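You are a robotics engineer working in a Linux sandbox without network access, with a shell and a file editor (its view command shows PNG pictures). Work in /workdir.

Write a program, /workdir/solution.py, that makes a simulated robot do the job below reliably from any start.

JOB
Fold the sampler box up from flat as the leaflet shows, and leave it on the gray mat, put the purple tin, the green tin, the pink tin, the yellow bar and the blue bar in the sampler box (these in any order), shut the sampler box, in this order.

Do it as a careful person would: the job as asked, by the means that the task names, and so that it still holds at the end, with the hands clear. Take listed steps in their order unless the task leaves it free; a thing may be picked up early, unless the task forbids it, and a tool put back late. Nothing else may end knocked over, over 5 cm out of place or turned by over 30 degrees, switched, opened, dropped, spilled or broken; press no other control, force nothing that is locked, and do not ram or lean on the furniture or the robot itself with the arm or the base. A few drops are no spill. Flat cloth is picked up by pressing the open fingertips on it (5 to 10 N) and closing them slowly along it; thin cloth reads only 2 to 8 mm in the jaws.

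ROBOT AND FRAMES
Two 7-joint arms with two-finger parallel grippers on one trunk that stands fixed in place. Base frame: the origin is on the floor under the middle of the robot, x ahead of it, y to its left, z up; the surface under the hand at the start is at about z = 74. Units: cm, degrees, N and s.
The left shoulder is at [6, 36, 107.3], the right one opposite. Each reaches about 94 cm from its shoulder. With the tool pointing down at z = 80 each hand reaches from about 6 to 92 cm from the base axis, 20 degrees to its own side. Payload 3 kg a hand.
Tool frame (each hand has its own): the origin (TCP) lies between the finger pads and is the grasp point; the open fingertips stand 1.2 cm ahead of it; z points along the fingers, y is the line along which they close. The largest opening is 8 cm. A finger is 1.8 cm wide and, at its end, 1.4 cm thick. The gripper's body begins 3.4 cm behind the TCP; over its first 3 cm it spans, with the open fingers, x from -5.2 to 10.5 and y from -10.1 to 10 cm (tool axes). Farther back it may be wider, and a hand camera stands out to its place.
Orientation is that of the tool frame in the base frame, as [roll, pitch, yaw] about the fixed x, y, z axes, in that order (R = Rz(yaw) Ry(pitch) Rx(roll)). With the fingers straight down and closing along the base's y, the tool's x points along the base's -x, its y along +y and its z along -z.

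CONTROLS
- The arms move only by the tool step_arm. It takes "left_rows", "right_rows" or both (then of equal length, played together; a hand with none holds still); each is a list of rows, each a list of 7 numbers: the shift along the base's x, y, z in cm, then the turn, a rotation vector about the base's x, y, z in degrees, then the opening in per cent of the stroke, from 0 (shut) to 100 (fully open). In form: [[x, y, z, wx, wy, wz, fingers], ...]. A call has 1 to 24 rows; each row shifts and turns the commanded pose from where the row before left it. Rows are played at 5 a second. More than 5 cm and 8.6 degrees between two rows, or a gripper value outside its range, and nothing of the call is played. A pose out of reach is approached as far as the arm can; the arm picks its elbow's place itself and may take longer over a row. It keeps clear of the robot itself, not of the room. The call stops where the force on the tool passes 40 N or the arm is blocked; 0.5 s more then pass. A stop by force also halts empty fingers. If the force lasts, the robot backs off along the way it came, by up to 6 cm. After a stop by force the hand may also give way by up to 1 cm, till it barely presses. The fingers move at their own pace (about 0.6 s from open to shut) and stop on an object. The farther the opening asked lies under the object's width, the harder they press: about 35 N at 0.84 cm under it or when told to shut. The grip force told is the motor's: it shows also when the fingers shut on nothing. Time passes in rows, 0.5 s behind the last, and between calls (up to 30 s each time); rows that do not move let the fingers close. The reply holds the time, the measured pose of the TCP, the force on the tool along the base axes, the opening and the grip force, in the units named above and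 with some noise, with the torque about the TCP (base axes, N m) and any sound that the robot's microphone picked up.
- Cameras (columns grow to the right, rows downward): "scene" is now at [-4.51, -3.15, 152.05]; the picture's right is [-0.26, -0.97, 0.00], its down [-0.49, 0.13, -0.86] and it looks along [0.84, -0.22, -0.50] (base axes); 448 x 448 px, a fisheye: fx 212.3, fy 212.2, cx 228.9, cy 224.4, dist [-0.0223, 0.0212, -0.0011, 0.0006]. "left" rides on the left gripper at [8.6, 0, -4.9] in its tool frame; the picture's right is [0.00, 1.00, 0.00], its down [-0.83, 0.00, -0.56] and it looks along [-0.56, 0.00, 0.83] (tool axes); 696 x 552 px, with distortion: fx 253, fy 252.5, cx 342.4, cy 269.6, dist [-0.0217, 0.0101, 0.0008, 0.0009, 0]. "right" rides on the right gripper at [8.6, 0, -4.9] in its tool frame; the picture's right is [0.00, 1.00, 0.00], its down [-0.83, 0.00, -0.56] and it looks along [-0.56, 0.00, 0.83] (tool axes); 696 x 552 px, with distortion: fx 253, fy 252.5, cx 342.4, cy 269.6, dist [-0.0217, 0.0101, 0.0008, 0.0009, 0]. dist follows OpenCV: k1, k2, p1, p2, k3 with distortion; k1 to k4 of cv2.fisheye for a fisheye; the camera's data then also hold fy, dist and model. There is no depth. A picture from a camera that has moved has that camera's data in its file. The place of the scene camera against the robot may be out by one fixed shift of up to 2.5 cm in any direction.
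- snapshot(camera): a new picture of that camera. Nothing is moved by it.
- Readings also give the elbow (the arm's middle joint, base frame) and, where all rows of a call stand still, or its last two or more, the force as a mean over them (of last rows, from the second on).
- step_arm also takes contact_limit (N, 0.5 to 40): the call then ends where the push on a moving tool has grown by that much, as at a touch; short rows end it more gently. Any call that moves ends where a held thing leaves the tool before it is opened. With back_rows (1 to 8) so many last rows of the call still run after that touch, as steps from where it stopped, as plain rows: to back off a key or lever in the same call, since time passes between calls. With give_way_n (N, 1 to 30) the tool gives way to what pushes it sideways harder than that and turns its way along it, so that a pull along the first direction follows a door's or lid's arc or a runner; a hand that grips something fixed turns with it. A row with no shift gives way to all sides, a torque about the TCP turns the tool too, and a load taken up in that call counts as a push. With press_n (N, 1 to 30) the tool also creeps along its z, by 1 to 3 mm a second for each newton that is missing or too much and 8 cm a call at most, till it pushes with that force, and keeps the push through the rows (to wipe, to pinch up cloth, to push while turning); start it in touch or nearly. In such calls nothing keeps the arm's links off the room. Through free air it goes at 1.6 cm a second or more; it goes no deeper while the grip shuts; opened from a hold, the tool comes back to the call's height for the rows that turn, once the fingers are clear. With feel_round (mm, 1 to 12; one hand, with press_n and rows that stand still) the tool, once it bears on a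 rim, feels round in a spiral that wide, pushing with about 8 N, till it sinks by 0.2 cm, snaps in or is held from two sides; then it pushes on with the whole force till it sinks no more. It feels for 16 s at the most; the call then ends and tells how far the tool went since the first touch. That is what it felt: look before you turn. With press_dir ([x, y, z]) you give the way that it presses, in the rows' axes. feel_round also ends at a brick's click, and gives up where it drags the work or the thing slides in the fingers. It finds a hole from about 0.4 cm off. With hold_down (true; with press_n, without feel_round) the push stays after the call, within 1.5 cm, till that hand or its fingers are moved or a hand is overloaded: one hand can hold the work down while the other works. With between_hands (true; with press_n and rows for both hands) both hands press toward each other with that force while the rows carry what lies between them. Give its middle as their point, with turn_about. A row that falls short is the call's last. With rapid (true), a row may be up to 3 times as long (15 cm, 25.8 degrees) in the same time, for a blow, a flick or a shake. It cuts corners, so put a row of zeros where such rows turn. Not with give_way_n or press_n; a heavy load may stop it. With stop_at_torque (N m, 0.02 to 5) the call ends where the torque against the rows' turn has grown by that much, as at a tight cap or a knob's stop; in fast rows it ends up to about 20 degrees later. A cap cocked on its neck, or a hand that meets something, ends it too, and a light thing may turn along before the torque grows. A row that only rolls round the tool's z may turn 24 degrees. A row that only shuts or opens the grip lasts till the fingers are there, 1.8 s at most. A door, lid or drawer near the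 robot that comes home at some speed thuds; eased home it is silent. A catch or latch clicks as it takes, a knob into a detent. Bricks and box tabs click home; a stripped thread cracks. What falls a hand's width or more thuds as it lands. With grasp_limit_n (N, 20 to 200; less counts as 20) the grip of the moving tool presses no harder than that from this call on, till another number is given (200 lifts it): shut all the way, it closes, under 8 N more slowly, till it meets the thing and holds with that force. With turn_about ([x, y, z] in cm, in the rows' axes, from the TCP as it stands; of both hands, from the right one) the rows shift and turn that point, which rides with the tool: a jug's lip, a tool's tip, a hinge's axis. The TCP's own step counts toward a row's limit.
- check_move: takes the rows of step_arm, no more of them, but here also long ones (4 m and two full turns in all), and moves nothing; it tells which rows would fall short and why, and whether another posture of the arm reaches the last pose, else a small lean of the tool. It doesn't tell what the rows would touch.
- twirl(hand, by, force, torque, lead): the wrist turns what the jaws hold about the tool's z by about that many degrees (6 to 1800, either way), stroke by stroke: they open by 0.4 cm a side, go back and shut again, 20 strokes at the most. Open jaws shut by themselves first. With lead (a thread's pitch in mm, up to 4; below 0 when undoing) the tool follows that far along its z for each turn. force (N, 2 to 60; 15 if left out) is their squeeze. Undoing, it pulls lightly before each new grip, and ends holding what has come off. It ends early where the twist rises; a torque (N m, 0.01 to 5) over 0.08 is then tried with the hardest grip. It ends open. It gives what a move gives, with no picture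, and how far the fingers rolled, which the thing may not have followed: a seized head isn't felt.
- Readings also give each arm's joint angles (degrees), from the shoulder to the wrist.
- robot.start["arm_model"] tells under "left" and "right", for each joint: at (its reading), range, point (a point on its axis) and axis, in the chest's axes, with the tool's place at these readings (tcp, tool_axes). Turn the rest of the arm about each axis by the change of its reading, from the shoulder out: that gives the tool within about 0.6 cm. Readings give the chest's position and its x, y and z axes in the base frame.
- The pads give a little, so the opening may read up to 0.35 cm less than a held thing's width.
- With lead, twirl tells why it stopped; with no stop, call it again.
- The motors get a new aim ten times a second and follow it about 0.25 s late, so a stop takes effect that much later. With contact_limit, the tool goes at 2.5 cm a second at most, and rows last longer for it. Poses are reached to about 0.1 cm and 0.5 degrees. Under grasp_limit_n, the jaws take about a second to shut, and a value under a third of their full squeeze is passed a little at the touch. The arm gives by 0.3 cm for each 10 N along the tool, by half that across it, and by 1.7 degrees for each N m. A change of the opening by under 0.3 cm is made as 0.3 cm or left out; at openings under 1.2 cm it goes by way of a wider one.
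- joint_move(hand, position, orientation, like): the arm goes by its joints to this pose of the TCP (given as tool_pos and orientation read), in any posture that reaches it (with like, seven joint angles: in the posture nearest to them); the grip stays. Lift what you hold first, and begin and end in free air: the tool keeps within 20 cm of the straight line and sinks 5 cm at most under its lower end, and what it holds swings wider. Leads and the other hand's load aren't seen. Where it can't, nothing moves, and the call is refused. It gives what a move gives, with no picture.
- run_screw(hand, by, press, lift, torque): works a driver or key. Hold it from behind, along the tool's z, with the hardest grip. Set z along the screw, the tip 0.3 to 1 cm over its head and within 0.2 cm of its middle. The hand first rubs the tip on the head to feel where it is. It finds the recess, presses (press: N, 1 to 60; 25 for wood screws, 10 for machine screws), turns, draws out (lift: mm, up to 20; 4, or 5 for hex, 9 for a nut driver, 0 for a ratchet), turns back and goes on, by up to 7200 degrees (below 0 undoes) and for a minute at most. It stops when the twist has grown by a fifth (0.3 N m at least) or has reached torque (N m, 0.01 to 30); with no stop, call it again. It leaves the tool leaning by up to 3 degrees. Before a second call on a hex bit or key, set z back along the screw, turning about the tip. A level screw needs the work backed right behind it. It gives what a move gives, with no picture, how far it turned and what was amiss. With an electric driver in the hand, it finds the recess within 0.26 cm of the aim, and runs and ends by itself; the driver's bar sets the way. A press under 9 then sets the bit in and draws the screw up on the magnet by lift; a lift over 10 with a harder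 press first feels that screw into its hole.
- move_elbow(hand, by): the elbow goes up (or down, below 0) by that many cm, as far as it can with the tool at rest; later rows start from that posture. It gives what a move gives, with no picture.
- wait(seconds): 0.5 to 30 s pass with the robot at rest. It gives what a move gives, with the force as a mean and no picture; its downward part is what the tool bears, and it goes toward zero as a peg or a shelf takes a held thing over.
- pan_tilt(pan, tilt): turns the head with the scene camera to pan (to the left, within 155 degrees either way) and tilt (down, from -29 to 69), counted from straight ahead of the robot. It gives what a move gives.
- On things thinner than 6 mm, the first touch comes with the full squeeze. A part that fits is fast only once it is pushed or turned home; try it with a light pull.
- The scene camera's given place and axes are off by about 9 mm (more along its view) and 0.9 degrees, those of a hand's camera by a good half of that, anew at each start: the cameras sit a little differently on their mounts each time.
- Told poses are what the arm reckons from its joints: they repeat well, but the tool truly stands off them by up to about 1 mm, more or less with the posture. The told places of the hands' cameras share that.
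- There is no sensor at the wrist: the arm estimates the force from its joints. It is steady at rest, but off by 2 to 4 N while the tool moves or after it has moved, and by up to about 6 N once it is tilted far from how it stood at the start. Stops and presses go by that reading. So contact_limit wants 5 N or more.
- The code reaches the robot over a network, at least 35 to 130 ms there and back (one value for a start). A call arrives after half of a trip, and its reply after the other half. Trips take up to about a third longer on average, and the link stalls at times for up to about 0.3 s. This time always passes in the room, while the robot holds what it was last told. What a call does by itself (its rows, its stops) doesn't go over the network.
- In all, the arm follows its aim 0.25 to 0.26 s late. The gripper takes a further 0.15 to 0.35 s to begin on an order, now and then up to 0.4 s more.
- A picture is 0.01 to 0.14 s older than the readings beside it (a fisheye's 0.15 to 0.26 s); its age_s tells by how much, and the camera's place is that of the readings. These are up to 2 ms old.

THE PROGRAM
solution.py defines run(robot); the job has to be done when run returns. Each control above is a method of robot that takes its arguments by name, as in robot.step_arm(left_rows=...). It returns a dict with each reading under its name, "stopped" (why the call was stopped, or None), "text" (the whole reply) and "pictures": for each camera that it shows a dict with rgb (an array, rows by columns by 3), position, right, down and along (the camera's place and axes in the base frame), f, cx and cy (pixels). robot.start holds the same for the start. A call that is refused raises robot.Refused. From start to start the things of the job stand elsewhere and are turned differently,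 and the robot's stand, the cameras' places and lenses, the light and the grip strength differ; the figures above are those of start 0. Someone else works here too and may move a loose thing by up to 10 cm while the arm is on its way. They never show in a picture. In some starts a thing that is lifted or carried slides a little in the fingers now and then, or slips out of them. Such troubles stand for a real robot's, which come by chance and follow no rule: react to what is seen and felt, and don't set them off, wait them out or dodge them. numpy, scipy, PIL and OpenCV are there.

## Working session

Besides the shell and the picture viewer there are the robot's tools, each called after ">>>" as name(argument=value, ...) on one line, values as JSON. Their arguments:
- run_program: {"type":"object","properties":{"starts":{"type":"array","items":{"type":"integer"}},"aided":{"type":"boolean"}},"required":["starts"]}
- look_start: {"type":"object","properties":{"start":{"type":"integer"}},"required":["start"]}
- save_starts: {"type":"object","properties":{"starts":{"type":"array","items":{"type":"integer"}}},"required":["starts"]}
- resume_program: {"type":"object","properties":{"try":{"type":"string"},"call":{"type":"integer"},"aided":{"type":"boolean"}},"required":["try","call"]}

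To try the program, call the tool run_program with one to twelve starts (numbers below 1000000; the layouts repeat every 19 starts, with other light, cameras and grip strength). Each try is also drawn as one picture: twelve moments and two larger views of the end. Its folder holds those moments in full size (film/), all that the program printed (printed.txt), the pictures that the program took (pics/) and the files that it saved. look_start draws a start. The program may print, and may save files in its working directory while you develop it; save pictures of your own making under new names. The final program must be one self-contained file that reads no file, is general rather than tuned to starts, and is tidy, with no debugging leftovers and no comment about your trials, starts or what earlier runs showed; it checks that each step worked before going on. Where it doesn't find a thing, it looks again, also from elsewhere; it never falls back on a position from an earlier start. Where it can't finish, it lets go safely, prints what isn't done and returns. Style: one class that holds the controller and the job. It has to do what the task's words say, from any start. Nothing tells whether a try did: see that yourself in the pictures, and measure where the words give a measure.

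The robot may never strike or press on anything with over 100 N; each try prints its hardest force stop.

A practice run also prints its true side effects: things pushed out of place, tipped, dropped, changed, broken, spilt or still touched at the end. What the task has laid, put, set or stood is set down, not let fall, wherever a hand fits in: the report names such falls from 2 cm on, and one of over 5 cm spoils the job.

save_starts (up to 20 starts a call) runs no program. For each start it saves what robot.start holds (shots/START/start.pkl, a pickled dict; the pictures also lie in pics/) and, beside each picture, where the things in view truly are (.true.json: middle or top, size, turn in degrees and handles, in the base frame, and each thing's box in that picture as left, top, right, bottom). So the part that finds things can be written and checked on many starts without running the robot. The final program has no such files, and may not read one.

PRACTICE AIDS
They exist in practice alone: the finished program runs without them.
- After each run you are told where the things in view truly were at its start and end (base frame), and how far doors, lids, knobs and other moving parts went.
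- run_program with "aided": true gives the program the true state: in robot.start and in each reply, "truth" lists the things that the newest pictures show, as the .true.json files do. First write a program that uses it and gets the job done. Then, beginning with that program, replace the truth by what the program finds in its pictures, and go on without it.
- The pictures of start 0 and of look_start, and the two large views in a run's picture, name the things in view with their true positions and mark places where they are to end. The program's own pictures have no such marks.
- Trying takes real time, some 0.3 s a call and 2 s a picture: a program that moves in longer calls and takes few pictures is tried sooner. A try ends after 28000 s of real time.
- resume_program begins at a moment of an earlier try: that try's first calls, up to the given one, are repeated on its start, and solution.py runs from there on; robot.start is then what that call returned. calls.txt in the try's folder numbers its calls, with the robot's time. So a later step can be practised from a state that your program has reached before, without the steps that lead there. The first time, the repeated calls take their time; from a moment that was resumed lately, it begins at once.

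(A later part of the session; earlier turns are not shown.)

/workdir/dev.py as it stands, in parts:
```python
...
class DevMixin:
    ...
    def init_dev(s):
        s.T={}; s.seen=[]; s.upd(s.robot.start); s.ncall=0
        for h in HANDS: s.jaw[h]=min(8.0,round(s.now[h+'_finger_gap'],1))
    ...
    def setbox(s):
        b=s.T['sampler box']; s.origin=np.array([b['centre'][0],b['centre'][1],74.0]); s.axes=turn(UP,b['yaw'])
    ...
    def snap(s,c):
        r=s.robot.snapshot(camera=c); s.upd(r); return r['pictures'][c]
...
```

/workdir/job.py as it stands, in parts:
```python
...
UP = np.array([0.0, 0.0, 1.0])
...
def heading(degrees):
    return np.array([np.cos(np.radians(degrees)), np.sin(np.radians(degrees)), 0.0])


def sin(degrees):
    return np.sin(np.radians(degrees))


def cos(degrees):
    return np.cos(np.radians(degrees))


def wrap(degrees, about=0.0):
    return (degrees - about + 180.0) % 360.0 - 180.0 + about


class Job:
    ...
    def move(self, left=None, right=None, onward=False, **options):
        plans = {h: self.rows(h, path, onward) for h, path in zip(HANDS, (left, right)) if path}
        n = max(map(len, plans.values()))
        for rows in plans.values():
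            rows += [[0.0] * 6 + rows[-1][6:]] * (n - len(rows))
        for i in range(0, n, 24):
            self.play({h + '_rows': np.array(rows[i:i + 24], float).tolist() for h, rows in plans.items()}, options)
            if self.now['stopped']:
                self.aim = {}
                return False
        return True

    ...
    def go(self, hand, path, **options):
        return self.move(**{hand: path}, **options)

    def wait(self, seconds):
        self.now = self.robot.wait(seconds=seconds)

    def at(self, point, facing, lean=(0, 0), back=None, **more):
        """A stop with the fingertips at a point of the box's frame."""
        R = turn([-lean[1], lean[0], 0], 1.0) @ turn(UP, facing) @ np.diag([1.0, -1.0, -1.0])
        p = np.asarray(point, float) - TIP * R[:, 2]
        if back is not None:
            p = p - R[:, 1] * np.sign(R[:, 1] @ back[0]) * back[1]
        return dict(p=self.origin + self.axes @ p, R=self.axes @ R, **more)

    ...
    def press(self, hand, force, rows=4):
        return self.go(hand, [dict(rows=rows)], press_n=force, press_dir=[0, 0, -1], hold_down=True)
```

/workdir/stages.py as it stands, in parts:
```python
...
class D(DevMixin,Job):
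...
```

```bash
cd /workdir
python3 - <<'E'
s=open('/workdir/job.py').read()
s=s.replace("""            if self.now['stopped']:
""","""            if self.now['stopped'] or 'out of reach' in self.now['text']:
""")
open('/workdir/job.py','w').write(s)
E
cat > solution.py <<'E'
import sys
sys.path.insert(0,'/workdir')
from stages import *
def run(robot):
    s=D(robot); s.init_dev(); s.snap('scene'); s.snap('left'); s.snap('right'); s.setbox()
    O=('BW','LID','FL','LW','RW','LBE','RBE')
    def st(t): s.st(t,hands=['right'],only=O)
    def roll(t,z=1.5,**k):
        return s.at((0,-7.7+.4*cos(t)-z*sin(t),.4*sin(t)+z*cos(t)),0,(0,-t),**k)
    def under(b,lam=0,over=2.5,lean=45,**k):
        e=b+lam; edge=np.array([7.56+5.25*cos(b)+14.35*cos(e)+.15*sin(e),.17+5.25*sin(b)+14.35*sin(e)-.15*cos(e)])
        a=max(e,90-lean); c=edge-over*np.array([cos(a),sin(a)])+.9*np.array([cos(lean),-sin(lean)])
        return s.at((0,*c),90,(0,lean),**k)
    s.move(left=[dict(by=UP*2),roll(0,9,gap=4),roll(0,step=2)],right=[dict(by=UP*3),s.at((0,30,9),90,(0,20),gap=2),s.at((0,31.5,5),90,(0,45))])
    s.go('left',[dict(gap=0,rows=7)],grasp_limit_n=25)
    s.go('left',[roll(t) for t in (4,8,12,16)]); s.snap('right'); st('tilt')
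    s.go('right',[under(23,over=2.5,step=1.5)]); st('under')
    s.go('left',[roll(t) for t in (12,8,4,0)]); s.press('left',15); st('held')
    for b in (35,50,70,82,90,95,100):
        a=getattr(s,'b',23); s.b=b
        ok=s.go('right',[under(x,over=2.5-.7*x/90) for x in np.linspace(a,b,int((b-a)/5)+1)[1:]],onward=True); st(b)
        if not ok: break
    s.wait(3); s.snap('left'); st('hold')
    s.go('right',[under(x) for x in np.linspace(s.b,42,7)[1:]]+[dict(by=s.axes@[0,5,0])]); s.snap('left'); s.snap('right'); st('back')
    s.go('left',[dict(gap=4,rows=4),dict(by=UP*9,step=2)]); s.snap('left'); s.snap('scene'); st('end')
E
```

```text
(no output)
```

>>> resume_program(try="035_start8", call=167, aided=true)

```text
start 8: the program ran to its end; ended at 371 s after 25 calls; force stops 0; side effects: none; picture: runs/038_start8/film.png
truly, at the start (base frame, cm): sampler box middle [58.5, -7.8, 74.2], turned 174.0 degrees; gray mat top [57.1, -6.0, 74.0], turned -90.0 degrees; purple tin middle [58.8, 23.8, 75.9], turned -125.0 degrees; sampler box inside top [58.5, -7.9, 74.3], turned 174.0 degrees; green tin middle [51.4, 29.0, 75.9], turned -125.0 degrees; pink tin middle [44.1, 34.1, 75.9], turned -125.0 degrees; yellow bar middle [59.9, 32.3, 75.9], turned -125.0 degrees; blue bar middle [51.7, 38.0, 75.9], turned -125.0 degrees; cream prep board middle [53.6, 32.0, 74.5], turned -125.0 degrees; sampler box back wall middle [57.3, -17.9, 74.2], turned to -0.0 degrees (shut 90.0, open 0.0); sampler box right side middle [46.8, -6.4, 74.2], turned to -0.0 degrees (shut 90.0, open 0.0); sampler box right back ear middle [45.7, -16.5, 74.2], turned to 0.0 degrees (shut 90.0, open 0.0); sampler box left side middle [70.2, -9.1, 74.2], turned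 to -0.0 degrees (shut 90.0, open 0.0); sampler box front wall middle [59.6, 2.4, 74.2], turned to -0.0 degrees (shut 90.0, open 0.0); sampler box left back ear middle [69.0, -19.2, 74.2], turned to 0.0 degrees (shut 90.0, open 0.0); sampler box lid middle [56.2, -27.6, 74.2], turned to 0.0 degrees (shut 90.0, open 0.0)
truly, at the end (base frame, cm): sampler box middle [55.3, -9.5, 74.2], turned -178.0 degrees; gray mat top [57.1, -6.0, 74.0], turned -90.0 degrees; purple tin middle [58.8, 23.8, 75.9], turned -125.0 degrees; sampler box inside top [55.3, -9.7, 74.3], turned -178.0 degrees; green tin middle [51.4, 29.0, 75.9], turned -125.0 degrees; pink tin middle [44.1, 34.1, 75.9], turned -125.0 degrees; yellow bar middle [59.9, 32.3, 75.9], turned -125.0 degrees; blue bar middle [51.7, 38.0, 75.9], turned -125.0 degrees; sampler box wall top middle [55.0, -2.2, 79.4], turned to 89.2 degrees (shut 90.0, open 0.0); sampler box lid flap middle [56.2, -30.4, 87.8], turned to 103.3 degrees (shut 90.0, open 0.0); sampler box front wall middle [55.0, -2.0, 76.8], turned to 89.5 degrees (shut 90.0, open 0.0); sampler box right front ear middle [48.8, -2.5, 76.8], turned to 89.6 degrees (shut 90.0, open 0.0); sampler box lid middle [56.1, -26.7, 82.0], turned to 0.1 degrees (shut 90.0, open 0.0); sampler box right lid wing middle [47.5, -26.0, 83.8], turned to 97.1 degrees (shut 90.0, open 0.0); sampler box left lid wing middle [64.5, -25.3, 83.8], turned to 97.1 degrees (shut 90.0, open 0.0); sampler box right side middle [46.2, -9.9, 76.8], turned to 89.2 degrees (shut 90.0, open 0.0)
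truly, parts that move: sampler box back wall turns from 90 (shut) to 0 (open) degrees: -0 at the start, -2.3 to 90.6 on the way, 39.2 at the end; sampler box right side turns from 90 (shut) to 0 (open) degrees: -0 at the start, -0 to 89.2 on the way, 89.2 at the end; sampler box right back ear turns from 90 (shut) to 0 (open) degrees: 0 at the start, 0 to 95.8 on the way, 95.7 at the end; sampler box left side turns from 90 (shut) to 0 (open) degrees: -0 at the start, -0 to 89.2 on the way, 89.2 at the end; sampler box front wall turns from 90 (shut) to 0 (open) degrees: -0 at the start, -0 to 90 on the way, 89.5 at the end; sampler box left back ear turns from 90 (shut) to 0 (open) degrees: 0 at the start, 0 to 94.3 on the way, 94.2 at the end; sampler box lid turns from 90 (shut) to 0 (open) degrees: 0 at the start, -0.8 to 13.1 on the way, 0.1 at the end; sampler box lid flap turns from 90 (shut) to 0 (open) degrees: 103.4 at the start, 103.3 to 103.4 on the way, 103.3 at the end
tilt t=350 box -0.0 -0.4 2.2 y182 t15| R -0.1 31.4 5.1 F 2 -0 2 g2.0 | BW=-2 LBE=94 LW=97 LID=-1 FL=103 RBE=96 RW=97
under t=351 box -0.0 -0.4 2.2 y182 t15| R 0.1 24.5 5.3 F 2 2 1 g2.0 | BW=-2 LBE=94 LW=97 LID=-1 FL=103 RBE=96 RW=97
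held t=354 box -0.1 0.0 0.3 y182 t1| R 0.1 24.5 5.3 F 1 2 0 g2.0 | BW=13 LBE=94 LW=97 LID=10 FL=103 RBE=96 RW=97
35 t=355 box -0.1 0.0 0.3 y182 t1| R 0.1 22.7 9.1 F 1 3 1 g2.0 | BW=24 LBE=94 LW=97 LID=12 FL=103 RBE=96 RW=97
50 t=356 box -0.2 0.0 0.3 y182 t1| R 0.1 19.5 12.9 F 2 2 0 g2.0 | BW=40 LBE=94 LW=97 LID=12 FL=103 RBE=96 RW=97
70 t=358 box -0.2 0.0 0.3 y182 t1| R 0.1 14.4 16.1 F 2 1 1 g2.0 | BW=60 LBE=94 LW=97 LID=12 FL=103 RBE=96 RW=97
82 t=359 box -0.2 0.0 0.3 y182 t1| R 0.0 10.8 17.1 F 1 2 0 g2.0 | BW=74 LBE=94 LW=97 LID=11 FL=103 RBE=96 RW=97
90 t=360 box -0.2 0.0 0.2 y182 t1| R 0.1 8.3 17.4 F 1 2 2 g2.0 | BW=82 LBE=94 LW=97 LID=10 FL=103 RBE=96 RW=97
95 t=360 box -0.2 0.0 0.2 y182 t0| R 0.1 6.8 17.4 F 2 1 2 g2.0 | BW=88 LBE=94 LW=97 LID=10 FL=103 RBE=96 RW=97
100 t=361 box -0.2 0.0 0.2 y182 t1| R 0.0 5.2 17.2 F 2 2 1 g2.0 | BW=91 LBE=94 LW=97 LID=13 FL=103 RBE=96 RW=97
hold t=365 box -0.2 0.0 0.2 y182 t1| R 0.0 5.2 17.2 F 2 2 1 g2.0 | BW=91 LBE=94 LW=97 LID=13 FL=103 RBE=96? RW=97
back t=367 box -0.2 0.1 0.2 y182 t0| R 0.0 26.1 10.8 F 1 1 1 g2.0 | BW=40 LBE=94 LW=97 LID=0 FL=103 RBE=96? RW=97
end t=370 box -0.1 0.0 0.2 y182 t0| R -0.0 26.1 10.7 F 1 1 1 g2.0 | BW=39? LBE=94? LW=97 LID=0 FL=103 RBE=96? RW=97
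```

```bash
cd /workdir && tail -2 runs/038_start8/calls.txt
cat >> stages.py <<'E'
    def roll(s,t,z=1.5,**k):
        return s.at((0,-7.7+.4*cos(t)-z*sin(t),.4*sin(t)+z*cos(t)),0,(0,-t),**k)
    def under(s,b,over=2.5,lean=45,**k):
        edge=np.array([7.56+19.6*cos(b)+.15*sin(b),.17+19.6*sin(b)-.15*cos(b)])
        a=max(b,90-lean); c=edge-over*np.array([cos(a),sin(a)])+.9*np.array([cos(lean),-sin(lean)])
        return s.at((0,*c),90,(0,lean),**k)
    def items(s):
        plan=[('yellow bar',(5.1,-1.7),0),('blue bar',(-5.1,-1.7),0),('purple tin',(0,-1.2),0),('green tin',(3.3,3.8),-90),('pink tin',(-3.3,3.8),-90)]
        for name,(x,y),facing in plan:
            t=s.T[name]; w=3.6 if 'bar' in name else 4.2
            c=s.axes.T@(np.array(t['centre'])-s.origin)
            f=wrap(2*(t['yaw']-np.degrees(np.arctan2(s.axes[1,0],s.axes[0,0]))+(0 if t['size'][0]>t['size'][1] else 90)))/2 if 'bar' in name else facing
            print(name,t['size'],t['yaw'],f)
            s.go('left',[s.at((c[0],c[1],9),f,gap=w+2.4),s.at((c[0],c[1],c[2]-.2),f,step=2.5)])
            s.go('left',[dict(gap=0,rows=7)],grasp_limit_n=20); print('gap',s.now['left_finger_gap'])
            y0=1.6 if x==0 else y
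            s.go('left',[s.at((c[0],c[1],8),f,step=3),s.at((x,y0,8),facing),s.at((x,y0,1.5),facing,step=2.2),s.at((x,y,1.2),facing,step=1)])
            s.st('down',hands=['left'],only=('BW',))
            s.go('left',[dict(gap=w+.7,rows=4),dict(by=UP*8,step=2.5)]); s.snap('scene'); s.snap('left'); s.setbox()
    def shut(s):
        O=('BW','LID','FL','LW','RW','LBE','RBE')
        def st(t): s.st(t,only=O)
        at=lambda z,**k: s.at((0,-7.7,z),-90,(0,-35),**k)
        s.move(left=[at(10,gap=8),at(6.6,step=2),at(5.8,step=.4)],right=[s.under(30,-1,gap=2),s.under(33)])
        s.press('left',18); st('hold')
        s.go('right',[s.under(b,2.3) for b in np.linspace(40,96,10)]); st('up')
        def on(lam,sl=12.0,**k):
            e=90+lam; lean=np.clip(45*(180-e)/70,0,45); h=.125+.9*abs(cos(e-lean))
            return s.at((0,7.56+sl*cos(e)+h*sin(e),5.42+sl*sin(e)-h*cos(e)),90,(0,lean),**k)
        for lam in (20,35,50,60):
            s.go('right',[on(lam,step=1.2)],onward=True); st(lam)
        s.go('left',[dict(by=s.axes@[0,-2,3],step=1.5),s.at((0,-20,12),-90,(0,-20))]); st('off')
        for lam in (68,74,80,85,89):
            ok=s.go('right',[on(lam,step=.6)],onward=True,contact_limit=15); st(lam)
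            if not ok: return
        s.go('right',[dict(rows=10)],press_n=20,press_dir=[0,0,-1]); st('press')
        s.go('right',[dict(by=UP*10,step=1.5)]); s.snap('scene'); s.snap('right'); st('free'); s.wait(10); s.snap('right'); st('later')
E
cat > solution.py <<'E'
import sys
sys.path.insert(0,'/workdir')
from stages import *
def run(robot):
    s=D(robot); s.init_dev(); s.snap('scene'); s.snap('left'); s.snap('right'); s.setbox()
    s.go('left',[s.at((0,-35,22),0)]); s.snap('left'); s.snap('scene')
    s.items()
    s.shut()
E
```

```text
191 370.4 s snapshot
192 370.5 s snapshot
```

>>> resume_program(try="038_start8", call=192, aided=true)

```text
start 8: the program ran to its end; ended at 475 s after 55 calls; force stops 0; side effects: none; picture: runs/039_start8/film.png
truly, at the start (base frame, cm): sampler box middle [58.5, -7.8, 74.2], turned 174.0 degrees; gray mat top [57.1, -6.0, 74.0], turned -90.0 degrees; purple tin middle [58.8, 23.8, 75.9], turned -125.0 degrees; sampler box inside top [58.5, -7.9, 74.3], turned 174.0 degrees; green tin middle [51.4, 29.0, 75.9], turned -125.0 degrees; pink tin middle [44.1, 34.1, 75.9], turned -125.0 degrees; yellow bar middle [59.9, 32.3, 75.9], turned -125.0 degrees; blue bar middle [51.7, 38.0, 75.9], turned -125.0 degrees; cream prep board middle [53.6, 32.0, 74.5], turned -125.0 degrees; sampler box back wall middle [57.3, -17.9, 74.2], turned to -0.0 degrees (shut 90.0, open 0.0); sampler box right side middle [46.8, -6.4, 74.2], turned to -0.0 degrees (shut 90.0, open 0.0); sampler box right back ear middle [45.7, -16.5, 74.2], turned to 0.0 degrees (shut 90.0, open 0.0); sampler box left side middle [70.2, -9.1, 74.2], turned to -0.0 degrees (shut 90.0, open 0.0); sampler box front wall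 middle [59.6, 2.4, 74.2], turned to -0.0 degrees (shut 90.0, open 0.0); sampler box left back ear middle [69.0, -19.2, 74.2], turned to 0.0 degrees (shut 90.0, open 0.0); sampler box lid middle [56.2, -27.6, 74.2], turned to 0.0 degrees (shut 90.0, open 0.0)
truly, at the end (base frame, cm): sampler box middle [55.3, -9.3, 74.2], turned -178.0 degrees; gray mat top [57.1, -6.0, 74.0], turned -90.0 degrees; purple tin middle [55.2, -8.1, 75.2], turned -125.0 degrees; sampler box inside top [55.3, -9.5, 74.3], turned -178.0 degrees; green tin middle [52.2, -13.4, 75.2], turned -122.0 degrees; pink tin middle [58.8, -13.0, 75.2], turned -125.0 degrees; yellow bar middle [50.0, -7.6, 75.2], turned -88.0 degrees; blue bar middle [60.5, -7.3, 75.2], turned -88.0 degrees; sampler box wall top middle [55.0, -2.0, 79.4], turned to 88.9 degrees (shut 90.0, open 0.0); sampler box lid flap middle [55.5, -16.0, 91.3], turned to 103.0 degrees (shut 90.0, open 0.0); sampler box inner wall middle [55.0, -2.4, 76.8], turned to 90.3 degrees (shut 90.0, open 0.0); sampler box front wall middle [55.0, -1.7, 76.8], turned to 89.5 degrees (shut 90.0, open 0.0); sampler box left front ear middle [61.2, -1.8, 76.8], turned to 89.6 degrees (shut 90.0, open 0.0); sampler box lid middle [55.6, -19.2, 85.2], turned to 50.2 degrees (shut 90.0, open 0.0); sampler box right lid wing middle [47.1, -17.4, 85.2], turned to 97.0 degrees (shut 90.0, open 0.0); sampler box left lid wing middle [64.0, -16.8, 85.2], turned to 97.0 degrees (shut 90.0, open 0.0)
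truly, parts that move: sampler box back wall turns from 90 (shut) to 0 (open) degrees: -0 at the start, -3.2 to 90.6 on the way, 39.3 at the end; sampler box right side turns from 90 (shut) to 0 (open) degrees: -0 at the start, -0 to 89.8 on the way, 89.8 at the end; sampler box right back ear turns from 90 (shut) to 0 (open) degrees: 0 at the start, 0 to 95.8 on the way, 95.6 at the end; sampler box left side turns from 90 (shut) to 0 (open) degrees: -0 at the start, -0 to 89.2 on the way, 89.2 at the end; sampler box front wall turns from 90 (shut) to 0 (open) degrees: -0 at the start, -0 to 89.5 on the way, 89.5 at the end; sampler box left back ear turns from 90 (shut) to 0 (open) degrees: 0 at the start, 0 to 94.3 on the way, 94 at the end; sampler box lid turns from 90 (shut) to 0 (open) degrees: 0 at the start, -1.4 to 92.6 on the way, 50.2 at the end; sampler box lid flap turns from 90 (shut) to 0 (open) degrees: 103.4 at the start, 102.9 to 104.1 on the way, 103 at the end
 -1 -1 -1 g4.1 | BW=39?
green tin [4.2, 4.2, 1.8] -125.0 -90
gap 4.11
down t=424 box 0.0 0.0 0.1 y182 t0| L 3.3 3.9 1.3 F -1 -0 3 g4.1 | BW=39
pink tin [4.2, 4.2, 1.8] -125.0 -90
gap 4.09
down t=439 box 0.0 0.0 0.2 y182 t0| L -3.3 3.8 1.3 F -1 0 1 g4.1 | BW=39
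hold t=445 box 0.0 0.0 0.2 y182 t0| L -0.0 -7.7 5.4 F 3 -0 18 g8.0 | R 0.0 22.9 8.3 F 3 1 1 g2.0 | BW=39? LBE=94? LW=97 LID=0 FL=103 RBE=96? RW=97
up t=448 box 0.0 0.0 0.2 y182 t0| L -0.0 -7.7 5.4 F 2 0 19 g8.0 | R -0.0 6.6 16.8 F 2 3 1 g2.0 | BW=39? LBE=94? LW=97 LID=8 FL=103 RBE=96? RW=97
20 t=449 box 0.0 0.0 0.2 y182 t0| L -0.0 -7.7 5.4 F 2 0 18 g8.0 | R -0.0 4.0 17.0 F 2 2 2 g2.0 | BW=39? LBE=94? LW=97 LID=19 FL=103 RBE=96? RW=97
35 t=450 box 0.0 0.0 0.2 y182 t0| L -0.0 -7.7 5.4 F 3 0 19 g8.0 | R 0.0 0.8 15.3 F 3 3 1 g2.0 | BW=39? LBE=94? LW=97 LID=36 FL=103 RBE=96? RW=97
50 t=452 box 0.0 0.0 0.2 y182 t0| L -0.0 -7.7 5.4 F 3 -0 20 g8.0 | R -0.0 -1.3 13.6 F 2 2 2 g2.0 | BW=39? LBE=94? LW=97 LID=49 FL=103 RBE=96? RW=97
60 t=452 box 0.0 0.0 0.2 y182 t0| L -0.0 -7.7 5.4 F 3 0 18 g8.0 | R -0.1 -2.5 12.1 F 1 2 1 g2.0 | BW=39? LBE=94? LW=97 LID=57 FL=103 RBE=96? RW=97
off t=454 box 0.0 0.0 0.2 y182 t0| L 0.1 -20.0 11.4 F -3 3 -0 g8.0 | R -0.1 -2.5 12.1 F 0 4 1 g2.0 | BW=39? LBE=94? LW=97 LID=57 FL=103 RBE=96? RW=97
68 t=456 box -0.0 -0.1 0.2 y182 t0| L 0.0 -20.0 11.4 F -2 2 0 g8.0 | R -0.0 -3.2 10.8 F 1 2 0 g2.0 | BW=39? LBE=94? LW=97 LID=64 FL=103 RBE=96? RW=97
74 t=457 box -0.0 -0.2 0.2 y182 t0| L 0.0 -20.0 11.4 F -3 2 0 g8.0 | R -0.0 -3.7 9.7 F 0 2 1 g2.0 | BW=39? LBE=94? LW=97 LID=70 FL=103 RBE=96? RW=97
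80 t=458 box -0.0 -0.2 0.2 y182 t0| L 0.0 -20.0 11.4 F -3 2 0 g8.0 | R 0.0 -4.1 8.5 F 2 1 2 g2.0 | BW=39? LBE=94? LW=97 LID=76 FL=103 RBE=96? RW=97
85 t=459 box -0.0 -0.2 0.2 y182 t0| L 0.0 -20.0 11.4 F -3 2 -0 g8.0 | R -0.0 -4.3 7.5 F 0 1 1 g2.0 | BW=39? LBE=94? LW=97 LID=80 FL=103 RBE=96? RW=97
89 t=460 box -0.0 -0.2 0.2 y182 t0| L 0.0 -20.0 11.4 F -3 2 -0 g8.0 | R -0.1 -4.4 6.7 F 1 1 1 g2.0 | BW=39? LBE=94? LW=97 LID=84 FL=103 RBE=96? RW=97
press t=462 box -0.0 -0.2 0.2 y182 t0| L 0.0 -20.0 11.4 F -3 2 -0 g8.0 | R 0.0 -4.4 4.9 F 7 6 20 g2.0 | BW=39? LBE=94? LW=98 LID=93 FL=104 RBE=96? RW=98
free t=464 box -0.0 -0.2 0.2 y182 t0| L -0.0 -20.0 11.4 F -3 2 -1 g8.0 | R -0.0 -4.4 14.2 F 2 1 -0 g2.0 | BW=39? LBE=94? LW=97 LID=50 FL=103 RBE=96? RW=97
later t=475 box -0.0 -0.2 0.2 y182 t0| L -0.0 -20.0 11.4 F -3 2 -1 g8.0 | R -0.0 -4.4 14.2 F 2 1 -0 g2.0 | BW=39? LBE=94? LW=97 LID=50 FL=103 RBE=96? RW=97
```

```bash
cd /workdir && grep -n "" runs/035_start8/calls.txt | tail -18; head -12 runs/039_start8/printed.txt
```

```text
150:150 294.4 s step_arm
151:151 298.2 s step_arm
152:152 300.6 s step_arm
153:153 303.2 s wait
154:154 305.2 s step_arm
155:155 306.3 s step_arm
156:156 310.3 s step_arm
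157:157 311.5 s step_arm
158:158 312.9 s step_arm
159:159 314.5 s step_arm
160:160 318.5 s step_arm
161:161 322.3 s step_arm
162:162 325.2 s step_arm
163:163 335.8 s wait
164:164 338.2 s step_arm
165:165 339.8 s step_arm
166:166 339.9 s snapshot
167:167 340.0 s snapshot
yellow bar [3.6, 5.2, 1.8] -125.0 -37.0
gap 3.55
down t=383 box 0.0 0.0 0.2 y182 t0| L 5.2 -1.8 1.2 F -1 1 -1 g3.5 | BW=39
blue bar [3.6, 5.2, 1.8] -125.0 -37.0
gap 3.54
down t=397 box 0.0 0.0 0.2 y182 t0| L -5.2 -1.7 1.2 F 1 1 0 g3.5 | BW=39
purple tin [4.2, 4.2, 1.8] -125.0 0
gap 4.11
down t=410 box 0.0 0.0 0.2 y182 t0| L 0.0 -1.1 1.3 F -1 -1 -1 g4.1 | BW=39?
green tin [4.2, 4.2, 1.8] -125.0 -90
gap 4.11
down t=424 box 0.0 0.0 0.1 y182 t0| L 3.3 3.9 1.3 F -1 -0 3 g4.1 | BW=39
```

```bash
cd /workdir && cat >> stages.py <<'E'
    def raise_back(s):
        s.setbox()
        s.move(left=[dict(by=UP*2),s.roll(0,9,gap=4),s.roll(0,step=2)],right=[dict(by=UP*3),s.at((0,30,9),90,(0,20),gap=2),s.at((0,31.5,5),90,(0,45))])
        s.go('left',[dict(gap=0,rows=7)],grasp_limit_n=25)
        s.go('left',[s.roll(t) for t in (4,8,12,16)])
        s.go('right',[s.under(23,over=2.5,step=1.5)])
        s.go('left',[s.roll(t) for t in (12,8,4,0)]); s.press('left',15)
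        s.go('right',[s.under(x,over=2.5-.7*x/90) for x in np.linspace(28,98,14)]); s.st('back',hands=['right'],only=('BW','LID','FL'))
        s.go('right',[s.under(x) for x in np.linspace(90,34,7)]+[dict(by=s.axes@[0,3,-1])])
        s.go('left',[dict(gap=4,rows=4),dict(by=UP*9,step=2)]); s.snap('left'); s.snap('scene'); s.setbox()
    def on(s,lam,sl=12.0,X=2,**k):
        e=90+lam; lean=np.clip(45*(190-e)/80,0,45); h=.125+.9*abs(cos(e-lean))
        return s.at((X,7.56+sl*cos(e)+h*sin(e),5.42+sl*sin(e)-h*cos(e)),90,(0,lean),**k)
E
cat > solution.py <<'E'
import sys
sys.path.insert(0,'/workdir')
from stages import *
def run(robot):
    s=D(robot); s.init_dev(); s.snap('scene'); s.snap('left'); s.snap('right'); s.setbox()
    u=heading(90); H=np.array([5.5,27.06,0])
    arc=lambda a,r=3.3,**k: s.at(H+u*(r*cos(a)+.15*sin(a))+UP*(.17+r*sin(a)-.15*cos(a)),0,u[:2]*30*np.clip((a-84)/50,0,1),back=(-u,FINGER),**k)
    O=('BW','LID','FL','LW','RW')
    def st(t): s.st(t,only=O)
    s.go('right',[arc(a) for a in np.linspace(84,150,7)]); st('end'); s.wait(1)
    s.go('right',[arc(a) for a in np.linspace(135,60,5)]+[dict(by=UP*5)]); st('rel')
    s.go('left',[dict(by=UP*9,step=2)])
    s.raise_back()
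    at=lambda y,z,**k: s.at((-4,y,z),-90,(0,-35),**k)
    s.move(left=[at(-7.7,10,gap=0),at(-7.7,6.6,step=2),at(-7.7,5.8,step=.4)],right=[s.under(30,-1,gap=0),s.under(33)])
    s.press('left',18); st('hold')
    s.go('right',[s.under(b,2.3) for b in np.linspace(40,96,10)]+[s.on(l) for l in (20,27,35,43,50,56,62)]); st(62)
    s.go('left',[dict(by=UP*1.3,step=.7),at(-10.5,6.6,step=1.5)]); st('off')
    s.go('right',[s.on(l,step=.6) for l in (68,73)]); s.snap('left'); st(73)
    s.go('left',[at(-7.0,6.5,step=.6)]); s.snap('left'); st('in')
    s.move(right=[s.on(80,rows=4)],left=[at(-7.3,6.4,rows=4)]); st(80)
    s.go('left',[at(-12,8,step=1.5)]); s.snap('left'); st('off')
    for lam in (85,90,93):
        ok=s.go('right',[s.on(lam,step=.4)],onward=True,contact_limit=15); st(lam)
    s.go('right',[dict(rows=10)],press_n=20,press_dir=[0,0,-1]); st('press'); s.snap('left')
    s.go('right',[dict(by=UP*10,step=1.5)]); s.snap('scene'); s.snap('right'); st('free'); s.wait(10); s.snap('right'); st('later')
E
```

```text
(no output)
```

>>> resume_program(try="035_start8", call=161, aided=true)

```text
start 8: the program ran to its end; ended at 390 s after 39 calls; force stops 0; side effects: none; picture: runs/040_start8/film.png
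truly, at the start (base frame, cm): sampler box middle [58.5, -7.8, 74.2], turned 174.0 degrees; gray mat top [57.1, -6.0, 74.0], turned -90.0 degrees; purple tin middle [58.8, 23.8, 75.9], turned -125.0 degrees; sampler box inside top [58.5, -7.9, 74.3], turned 174.0 degrees; green tin middle [51.4, 29.0, 75.9], turned -125.0 degrees; pink tin middle [44.1, 34.1, 75.9], turned -125.0 degrees; yellow bar middle [59.9, 32.3, 75.9], turned -125.0 degrees; blue bar middle [51.7, 38.0, 75.9], turned -125.0 degrees; cream prep board middle [53.6, 32.0, 74.5], turned -125.0 degrees; sampler box back wall middle [57.3, -17.9, 74.2], turned to -0.0 degrees (shut 90.0, open 0.0); sampler box right side middle [46.8, -6.4, 74.2], turned to -0.0 degrees (shut 90.0, open 0.0); sampler box right back ear middle [45.7, -16.5, 74.2], turned to 0.0 degrees (shut 90.0, open 0.0); sampler box left side middle [70.2, -9.1, 74.2], turned to -0.0 degrees (shut 90.0, open 0.0); sampler box front wall middle [59.6, 2.4, 74.2], turned to -0.0 degrees (shut 90.0, open 0.0); sampler box left back ear middle [69.0, -19.2, 74.2], turned to 0.0 degrees (shut 90.0, open 0.0); sampler box lid middle [56.2, -27.6, 74.2], turned to 0.0 degrees (shut 90.0, open 0.0)
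truly, at the end (base frame, cm): sampler box middle [54.5, -8.8, 74.2], turned 172.0 degrees; gray mat top [57.1, -6.0, 74.0], turned -90.0 degrees; purple tin middle [58.8, 23.8, 75.9], turned -125.0 degrees; green tin middle [51.4, 29.0, 75.9], turned -125.0 degrees; pink tin middle [44.1, 34.1, 75.9], turned -125.0 degrees; yellow bar middle [59.9, 32.3, 75.9], turned -125.0 degrees; blue bar middle [51.7, 38.0, 75.9], turned -125.0 degrees; sampler box wall top middle [55.5, -1.6, 79.4], turned to 89.2 degrees (shut 90.0, open 0.0); sampler box lid flap middle [55.4, -2.4, 79.3], turned to 92.7 degrees (shut 90.0, open 0.0); sampler box front wall middle [55.5, -1.3, 76.8], turned to 89.5 degrees (shut 90.0, open 0.0); sampler box lid middle [54.4, -9.6, 80.4], turned to 84.4 degrees (shut 90.0, open 0.0); sampler box right lid wing middle [46.1, -7.8, 78.5], turned to 97.0 degrees (shut 90.0, open 0.0); sampler box left lid wing middle [62.9, -10.1, 78.5], turned to 97.0 degrees (shut 90.0, open 0.0); sampler box right side middle [45.4, -7.6, 76.8], turned to 89.7 degrees (shut 90.0, open 0.0); sampler box left side middle [63.5, -10.1, 76.8], turned to 89.7 degrees (shut 90.0, open 0.0); sampler box back wall middle [53.4, -16.4, 76.8], turned to 87.2 degrees (shut 90.0, open 0.0)
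truly, parts that move: sampler box back wall turns from 90 (shut) to 0 (open) degrees: -0 at the start, -2.3 to 90.6 on the way, 87.2 at the end; sampler box right side turns from 90 (shut) to 0 (open) degrees: -0 at the start, -0 to 89.7 on the way, 89.7 at the end; sampler box right back ear turns from 90 (shut) to 0 (open) degrees: 0 at the start, 0 to 95.9 on the way, 95.7 at the end; sampler box left side turns from 90 (shut) to 0 (open) degrees: -0 at the start, -0 to 89.7 on the way, 89.7 at the end; sampler box front wall turns from 90 (shut) to 0 (open) degrees: -0 at the start, -0 to 90.5 on the way, 89.5 at the end; sampler box left back ear turns from 90 (shut) to 0 (open) degrees: 0 at the start, 0 to 96.7 on the way, 94.1 at the end; sampler box lid turns from 90 (shut) to 0 (open) degrees: 0 at the start, -0.9 to 92 on the way, 84.4 at the end; sampler box right front ear turns from 90 (shut) to 0 (open) degrees: 89.6 at the start, 89.6 to 90.7 on the way, 89.6 at the end
end t=325 box 0.0 0.0 0.2 y182 t0| L -1.9 16.8 0.8 F 3 -6 26 g8.0 | R 5.5 25.5 1.3 F 2 5 4 g0.0 | BW=-0 LW=97 LID=0 FL=150 RW=97
rel t=329 box 0.0 0.0 0.2 y182 t0| L -1.9 16.8 0.8 F 1 -4 25 g8.0 | R 5.6 30.1 7.9 F 0 1 -1 g0.0 | BW=-0 LW=97 LID=0 FL=82 RW=97
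back t=347 box -0.2 0.0 0.2 y182 t1| R -0.1 5.8 17.3 F 2 1 2 g2.0 | BW=91 LID=10 FL=82
hold t=358 box -0.0 -0.4 0.2 y182 t0| L -4.0 -7.7 5.6 F 3 0 18 g0.0 | R 0.0 23.0 8.4 F 1 2 1 g0.0 | BW=31? LW=97 LID=0 FL=82 RW=97
62 t=362 box -0.0 -0.4 0.2 y182 t0| L -4.0 -7.7 5.6 F 3 0 18 g0.0 | R 2.0 -2.7 11.7 F 0 2 2 g0.0 | BW=31? LW=97 LID=58 FL=82 RW=97
off t=363 box -0.0 -0.5 0.2 y182 t0| L -3.9 -10.6 5.9 F -3 2 0 g0.0 | R 1.9 -2.7 11.7 F 1 2 2 g0.0 | BW=31? LW=97 LID=58 FL=82 RW=97
73 t=364 box 0.1 -0.7 0.2 y182 t0| L -3.9 -10.5 5.8 F -3 3 1 g0.0 | R 2.0 -3.7 9.8 F 1 1 1 g0.0 | BW=31? LW=97 LID=68 FL=82 RW=97
in t=367 box 0.5 -0.6 0.2 y177 t0| L -3.9 -7.0 6.4 F -1 1 0 g0.0 | R 2.0 -3.6 9.8 F 2 1 0 g0.0 | BW=31? LW=97 LID=68 FL=111 RW=97
80 t=368 box 0.8 -0.6 0.2 y173 t0| L -4.0 -7.3 6.4 F -2 2 -0 g0.0 | R 2.0 -4.1 8.4 F 1 1 1 g0.0 | BW=31? LW=97 LID=75 FL=104 RW=97
off t=370 box 0.8 -0.7 0.2 y172 t0| L -3.9 -12.1 8.0 F -3 3 1 g0.0 | R 2.0 -4.1 8.4 F 1 1 1 g0.0 | BW=90 LW=97 LID=76 FL=98 RW=97
85 t=371 box 0.9 -0.8 0.2 y172 t0| L -4.0 -12.1 8.0 F -3 3 1 g0.0 | R 2.0 -4.4 7.5 F 1 0 1 g0.0 | BW=89 LW=97 LID=81 FL=96 RW=97
90 t=373 box 0.9 -0.7 0.2 y172 t0| L -4.0 -12.1 8.0 F -3 3 1 g0.0 | R 2.0 -4.5 6.4 F 1 1 -0 g0.0 | BW=90 LW=97 LID=86 FL=93 RW=97
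93 t=374 box 0.9 -0.8 0.2 y172 t0| L -4.0 -12.1 8.0 F -3 3 1 g0.0 | R 2.0 -4.6 5.8 F 0 2 1 g0.0 | BW=90 LW=97 LID=89 FL=91 RW=97
press t=377 box 0.9 -0.8 0.2 y172 t0| L -3.9 -12.1 8.0 F -3 3 1 g0.0 | R 1.9 -4.6 5.2 F 7 3 19 g0.0 | BW=91 LW=97 LID=92 FL=88 RW=97
free t=379 box 0.9 -0.8 0.2 y172 t0| L -4.0 -12.1 8.0 F -3 3 0 g0.0 | R 2.0 -4.5 14.2 F 1 0 -0 g0.0 | BW=87 LW=97 LID=84 FL=93 RW=97
later t=390 box 0.9 -0.8 0.2 y172 t0| L -4.0 -12.1 8.0 F -3 3 1 g0.0 | R 2.0 -4.5 14.2 F 1 0 -0 g0.0 | BW=87 LW=97 LID=84 FL=93 RW=97
```

```bash
cd /workdir
cat >> stages.py <<'E'
    def straddle(s,lam,o=1.5,slack=.1,**k):
        t=90-lam+np.degrees(np.arctan(o/8)); a=np.array([-sin(t),-cos(t)]); c=np.array([-cos(t),sin(t)])
        n=np.array([cos(lam),sin(lam)]); C=np.array([7.56,5.42])+.125*n
        return s.at((0,*(C+o*a+(4-.125-slack)*c)),0,(0,t),gap=8,ramp=True,**k)
    def shut(s):
        O=('BW','LID','FL','LW','RW')
        def st(t): s.st(t,only=O)
        at=lambda y,z,**k: s.at((0,y,z),-90,(0,-35),**k)
        corner=lambda y,z,**k: at(y-.74,z-.52,**k)
        s.move(left=[at(-7.7,10,gap=8),at(-7.7,6.6,step=2),at(-7.7,5.8,step=.4)],right=[s.under(26,-1,gap=0),s.under(29)])
        s.press('left',18); st('hold')
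        s.go('right',[s.under(b,2.3) for b in np.linspace(36,96,10)]+[s.on(l,X=0) for l in (20,28,36,44)]); st(44)
        p=s.at((0,7.56-12*sin(46)+.125*cos(46),5.42+12*cos(46)+.125*sin(46)),0,(0,44))
        s.go('right',[p,s.straddle(48,step=.9)]); st('straddle')
        s.go('right',[s.straddle(l) for l in (52,56)]); st(56)
        s.go('left',[dict(by=UP*1.3,step=.7),corner(-11,8.4,step=1.5)]); st('off')
        s.go('right',[s.straddle(l) for l in (60,64,68)]); s.snap('left'); st(68)
        s.go('left',[corner(-9.0,8.4,step=1),corner(-7.6,7.8,step=.6),corner(-6.3,7.5,step=.5)]); s.snap('left'); st('in')
        s.move(right=[s.straddle(l,rows=2) for l in (72,77)],left=[corner(-6.3,7.0,rows=2),corner(-6.5,6.9,rows=2)]); st(77)
        s.go('left',[corner(-12,9,step=1.5)]); s.snap('left'); st('off')
        for lam in (82,87,91,93,95):
            ok=s.go('right',[s.straddle(lam,step=.3)],onward=True,contact_limit=18); st(lam)
            if s.T['sampler box lid']['now']>90 or not ok: break
        s.wait(5); s.snap('left'); st('held')
        s.go('right',[dict(by=s.axes@[0,.6,1.5],step=.5),dict(by=UP*10)]); s.snap('scene'); s.snap('right'); st('free'); s.wait(20); s.snap('right'); st('later')
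E
cat > solution.py <<'E'
import sys
sys.path.insert(0,'/workdir')
from stages import *
def run(robot):
    s=D(robot); s.init_dev(); s.snap('scene'); s.snap('left'); s.snap('right'); s.setbox()
    u=heading(90); H=np.array([5.5,27.06,0])
    arc=lambda a,r=3.3,**k: s.at(H+u*(r*cos(a)+.15*sin(a))+UP*(.17+r*sin(a)-.15*cos(a)),0,u[:2]*30*np.clip((a-84)/50,0,1),back=(-u,FINGER),**k)
    O=('BW','LID','FL','LW','RW')
    def st(t): s.st(t,only=O)
    s.go('right',[arc(a) for a in np.linspace(84,120,5)]); st('end')
    s.go('right',[arc(a) for a in np.linspace(105,50,5)]+[dict(by=UP*5)]); st('rel')
    s.go('left',[dict(by=UP*9,step=2)])
    s.raise_back()
    s.shut()
E
```

```text
(no output)
```

>>> resume_program(try="035_start8", call=161, aided=true)

```text
start 8: the program ran to its end; ended at 404 s after 38 calls; force stops 4, the hardest at 50 N; side effects: none; picture: runs/041_start8/film.png
truly, at the start (base frame, cm): sampler box middle [58.5, -7.8, 74.2], turned 174.0 degrees; gray mat top [57.1, -6.0, 74.0], turned -90.0 degrees; purple tin middle [58.8, 23.8, 75.9], turned -125.0 degrees; sampler box inside top [58.5, -7.9, 74.3], turned 174.0 degrees; green tin middle [51.4, 29.0, 75.9], turned -125.0 degrees; pink tin middle [44.1, 34.1, 75.9], turned -125.0 degrees; yellow bar middle [59.9, 32.3, 75.9], turned -125.0 degrees; blue bar middle [51.7, 38.0, 75.9], turned -125.0 degrees; cream prep board middle [53.6, 32.0, 74.5], turned -125.0 degrees; sampler box back wall middle [57.3, -17.9, 74.2], turned to -0.0 degrees (shut 90.0, open 0.0); sampler box right side middle [46.8, -6.4, 74.2], turned to -0.0 degrees (shut 90.0, open 0.0); sampler box right back ear middle [45.7, -16.5, 74.2], turned to 0.0 degrees (shut 90.0, open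 0.0); sampler box left side middle [70.2, -9.1, 74.2], turned to -0.0 degrees (shut 90.0, open 0.0); sampler box front wall middle [59.6, 2.4, 74.2], turned to -0.0 degrees (shut 90.0, open 0.0); sampler box left back ear middle [69.0, -19.2, 74.2], turned to 0.0 degrees (shut 90.0, open 0.0); sampler box lid middle [56.2, -27.6, 74.2], turned to 0.0 degrees (shut 90.0, open 0.0)
truly, at the end (base frame, cm): sampler box middle [55.8, -12.7, 74.2], turned -178.0 degrees; gray mat top [57.1, -6.0, 74.0], turned -90.0 degrees; purple tin middle [58.8, 23.8, 75.9], turned -125.0 degrees; green tin middle [51.4, 29.0, 75.9], turned -125.0 degrees; pink tin middle [44.1, 34.1, 75.9], turned -125.0 degrees; yellow bar middle [59.9, 32.3, 75.9], turned -125.0 degrees; blue bar middle [51.7, 38.0, 75.9], turned -125.0 degrees; sampler box lid flap middle [55.7, -9.1, 90.7], turned to -6.6 degrees (shut 90.0, open 0.0); sampler box lid middle [55.9, -15.7, 84.2], turned to 55.7 degrees (shut 90.0, open 0.0); sampler box wall top middle [55.5, -5.4, 79.4], turned to 89.3 degrees (shut 90.0, open 0.0); sampler box front wall middle [55.5, -5.1, 76.8], turned to 89.5 degrees (shut 90.0, open 0.0); sampler box inner wall middle [55.6, -5.7, 76.8], turned to 89.9 degrees (shut 90.0, open 0.0); sampler box right front ear middle [49.3, -5.6, 76.8], turned to 89.6 degrees (shut 90.0, open 0.0); sampler box right lid wing middle [47.3, -14.4, 82.9], turned to 95.1 degrees (shut 90.0, open 0.0); sampler box left lid wing middle [64.4, -13.9, 82.9], turned to 94.9 degrees (shut 90.0, open 0.0); sampler box back wall middle [56.0, -20.6, 76.8], turned to 81.6 degrees (shut 90.0, open 0.0)
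truly, parts that move: sampler box back wall turns from 90 (shut) to 0 (open) degrees: -0 at the start, -2.6 to 90.5 on the way, 81.6 at the end; sampler box right side turns from 90 (shut) to 0 (open) degrees: -0 at the start, -0 to 89.6 on the way, 89.6 at the end; sampler box right back ear turns from 90 (shut) to 0 (open) degrees: 0 at the start, 0 to 95.7 on the way, 89.1 at the end; sampler box left side turns from 90 (shut) to 0 (open) degrees: -0 at the start, -0 to 89.2 on the way, 89.2 at the end; sampler box front wall turns from 90 (shut) to 0 (open) degrees: -0 at the start, -0 to 90.1 on the way, 89.5 at the end; sampler box left back ear turns from 90 (shut) to 0 (open) degrees: 0 at the start, 0 to 94.3 on the way, 89.1 at the end; sampler box lid turns from 90 (shut) to 0 (open) degrees: 0 at the start, -0.9 to 92.3 on the way, 55.7 at the end; sampler box lid flap turns from 90 (shut) to 0 (open) degrees: 72.9 at the start, -36.5 to 122 on the way, -6.6 at the end
2 18 g8.0 | R 0.1 23.7 7.1 F 2 1 0 g0.0 | BW=31? LW=97 LID=-0 FL=61 RW=97
44 t=359 box -0.0 -0.1 0.2 y182 t0| L -0.1 -7.6 5.5 F 1 -1 18 g8.0 | R -0.1 -0.5 14.3 F 1 3 3 g0.0 | BW=31? LW=97 LID=43 FL=61 RW=97
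  STOP stopped in row 23 (right hand): the force on the tool passed its limit at 49 N (the readings are from after the stop); the commanded pose is now the measured one
straddle t=365 box -0.2 -0.1 0.2 y182 t0| L -0.2 -7.7 5.5 F -2 0 -0 g8.0 | R -0.1 2.3 10.4 F 1 1 4 g6.7 | BW=88 LW=96 LID=69 FL=-36 RW=96
  STOP stopped in row 2 (right hand): the force on the tool passed its limit at 46 N (the readings are from after the stop); the commanded pose is now the measured one
56 t=366 box -0.4 1.9 0.2 y182 t0| L -0.2 -7.7 5.5 F -1 0 -1 g8.0 | R -0.3 3.4 9.3 F 2 1 6 g7.7 | BW=88 LW=96? LID=92 FL=-36 RW=96?
off t=368 box -0.4 1.9 0.2 y182 t0| L 0.1 -11.7 7.9 F -2 2 -1 g8.0 | R -0.3 3.4 9.3 F 2 2 11 g7.5 | BW=89 LW=96? LID=91 FL=-13 RW=96?
  STOP stopped in row 3 (right hand): the force on the tool passed its limit at 50 N (the readings are from after the stop); the commanded pose is now the measured one
68 t=369 box -0.6 2.3 0.2 y182 t0| L 0.1 -11.7 7.9 F -1 1 -0 g8.0 | R -0.5 3.4 8.9 F 1 2 5 g7.6 | BW=90 LW=95 LID=90 FL=-14 RW=95
in t=371 box -0.6 2.3 0.2 y182 t0| L -0.1 -7.0 7.0 F -2 2 -1 g8.0 | R -0.4 3.4 8.9 F 1 2 9 g7.5 | BW=90 LW=95 LID=89 FL=-9 RW=95
  STOP stopped in row 3 (right hand): the force on the tool passed its limit at 43 N (the readings are from after the stop); the commanded pose is now the measured one
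77 t=372 box -0.6 2.8 0.2 y182 t0| L -0.0 -7.1 6.5 F -3 1 -2 g8.0 | R -0.5 3.2 8.1 F 2 0 11 g8.0 | BW=88 LW=95 LID=91 FL=-2 RW=95
off t=374 box -0.6 2.8 0.2 y182 t0| L 0.0 -12.6 8.5 F -4 3 -1 g8.0 | R -0.5 3.2 8.0 F 1 2 8 g7.6 | BW=90 LW=95 LID=89 FL=-2 RW=95
  STOP stopped in row 6 (right hand): the force on the tool changed by as much as was asked; the commanded pose now lies on the row's line, as far along as the tool got
82 t=376 box -0.6 3.1 0.2 y182 t0| L 0.0 -12.7 8.6 F -4 3 -0 g8.0 | R -0.5 3.3 7.6 F 3 1 8 g8.0 | BW=88 LW=95 LID=92 FL=-9 RW=95
held t=381 box -0.6 3.1 0.2 y182 t0| L 0.0 -12.6 8.5 F -4 3 -0 g8.0 | R -0.6 3.3 7.7 F 1 -0 7 g8.0 | BW=88 LW=95 LID=92 FL=-9 RW=95
free t=383 box -0.5 3.1 0.2 y182 t0| L 0.0 -12.6 8.5 F -5 3 -1 g8.0 | R -0.4 3.9 19.0 F 1 1 -1 g8.0 | BW=82 LW=95 LID=56 FL=-7 RW=95
later t=404 box -0.5 3.1 0.2 y182 t0| L 0.0 -12.6 8.5 F -4 3 -1 g8.0 | R -0.4 3.9 18.9 F 2 1 -0 g8.0 | BW=82 LW=95 LID=56 FL=-7 RW=95
```

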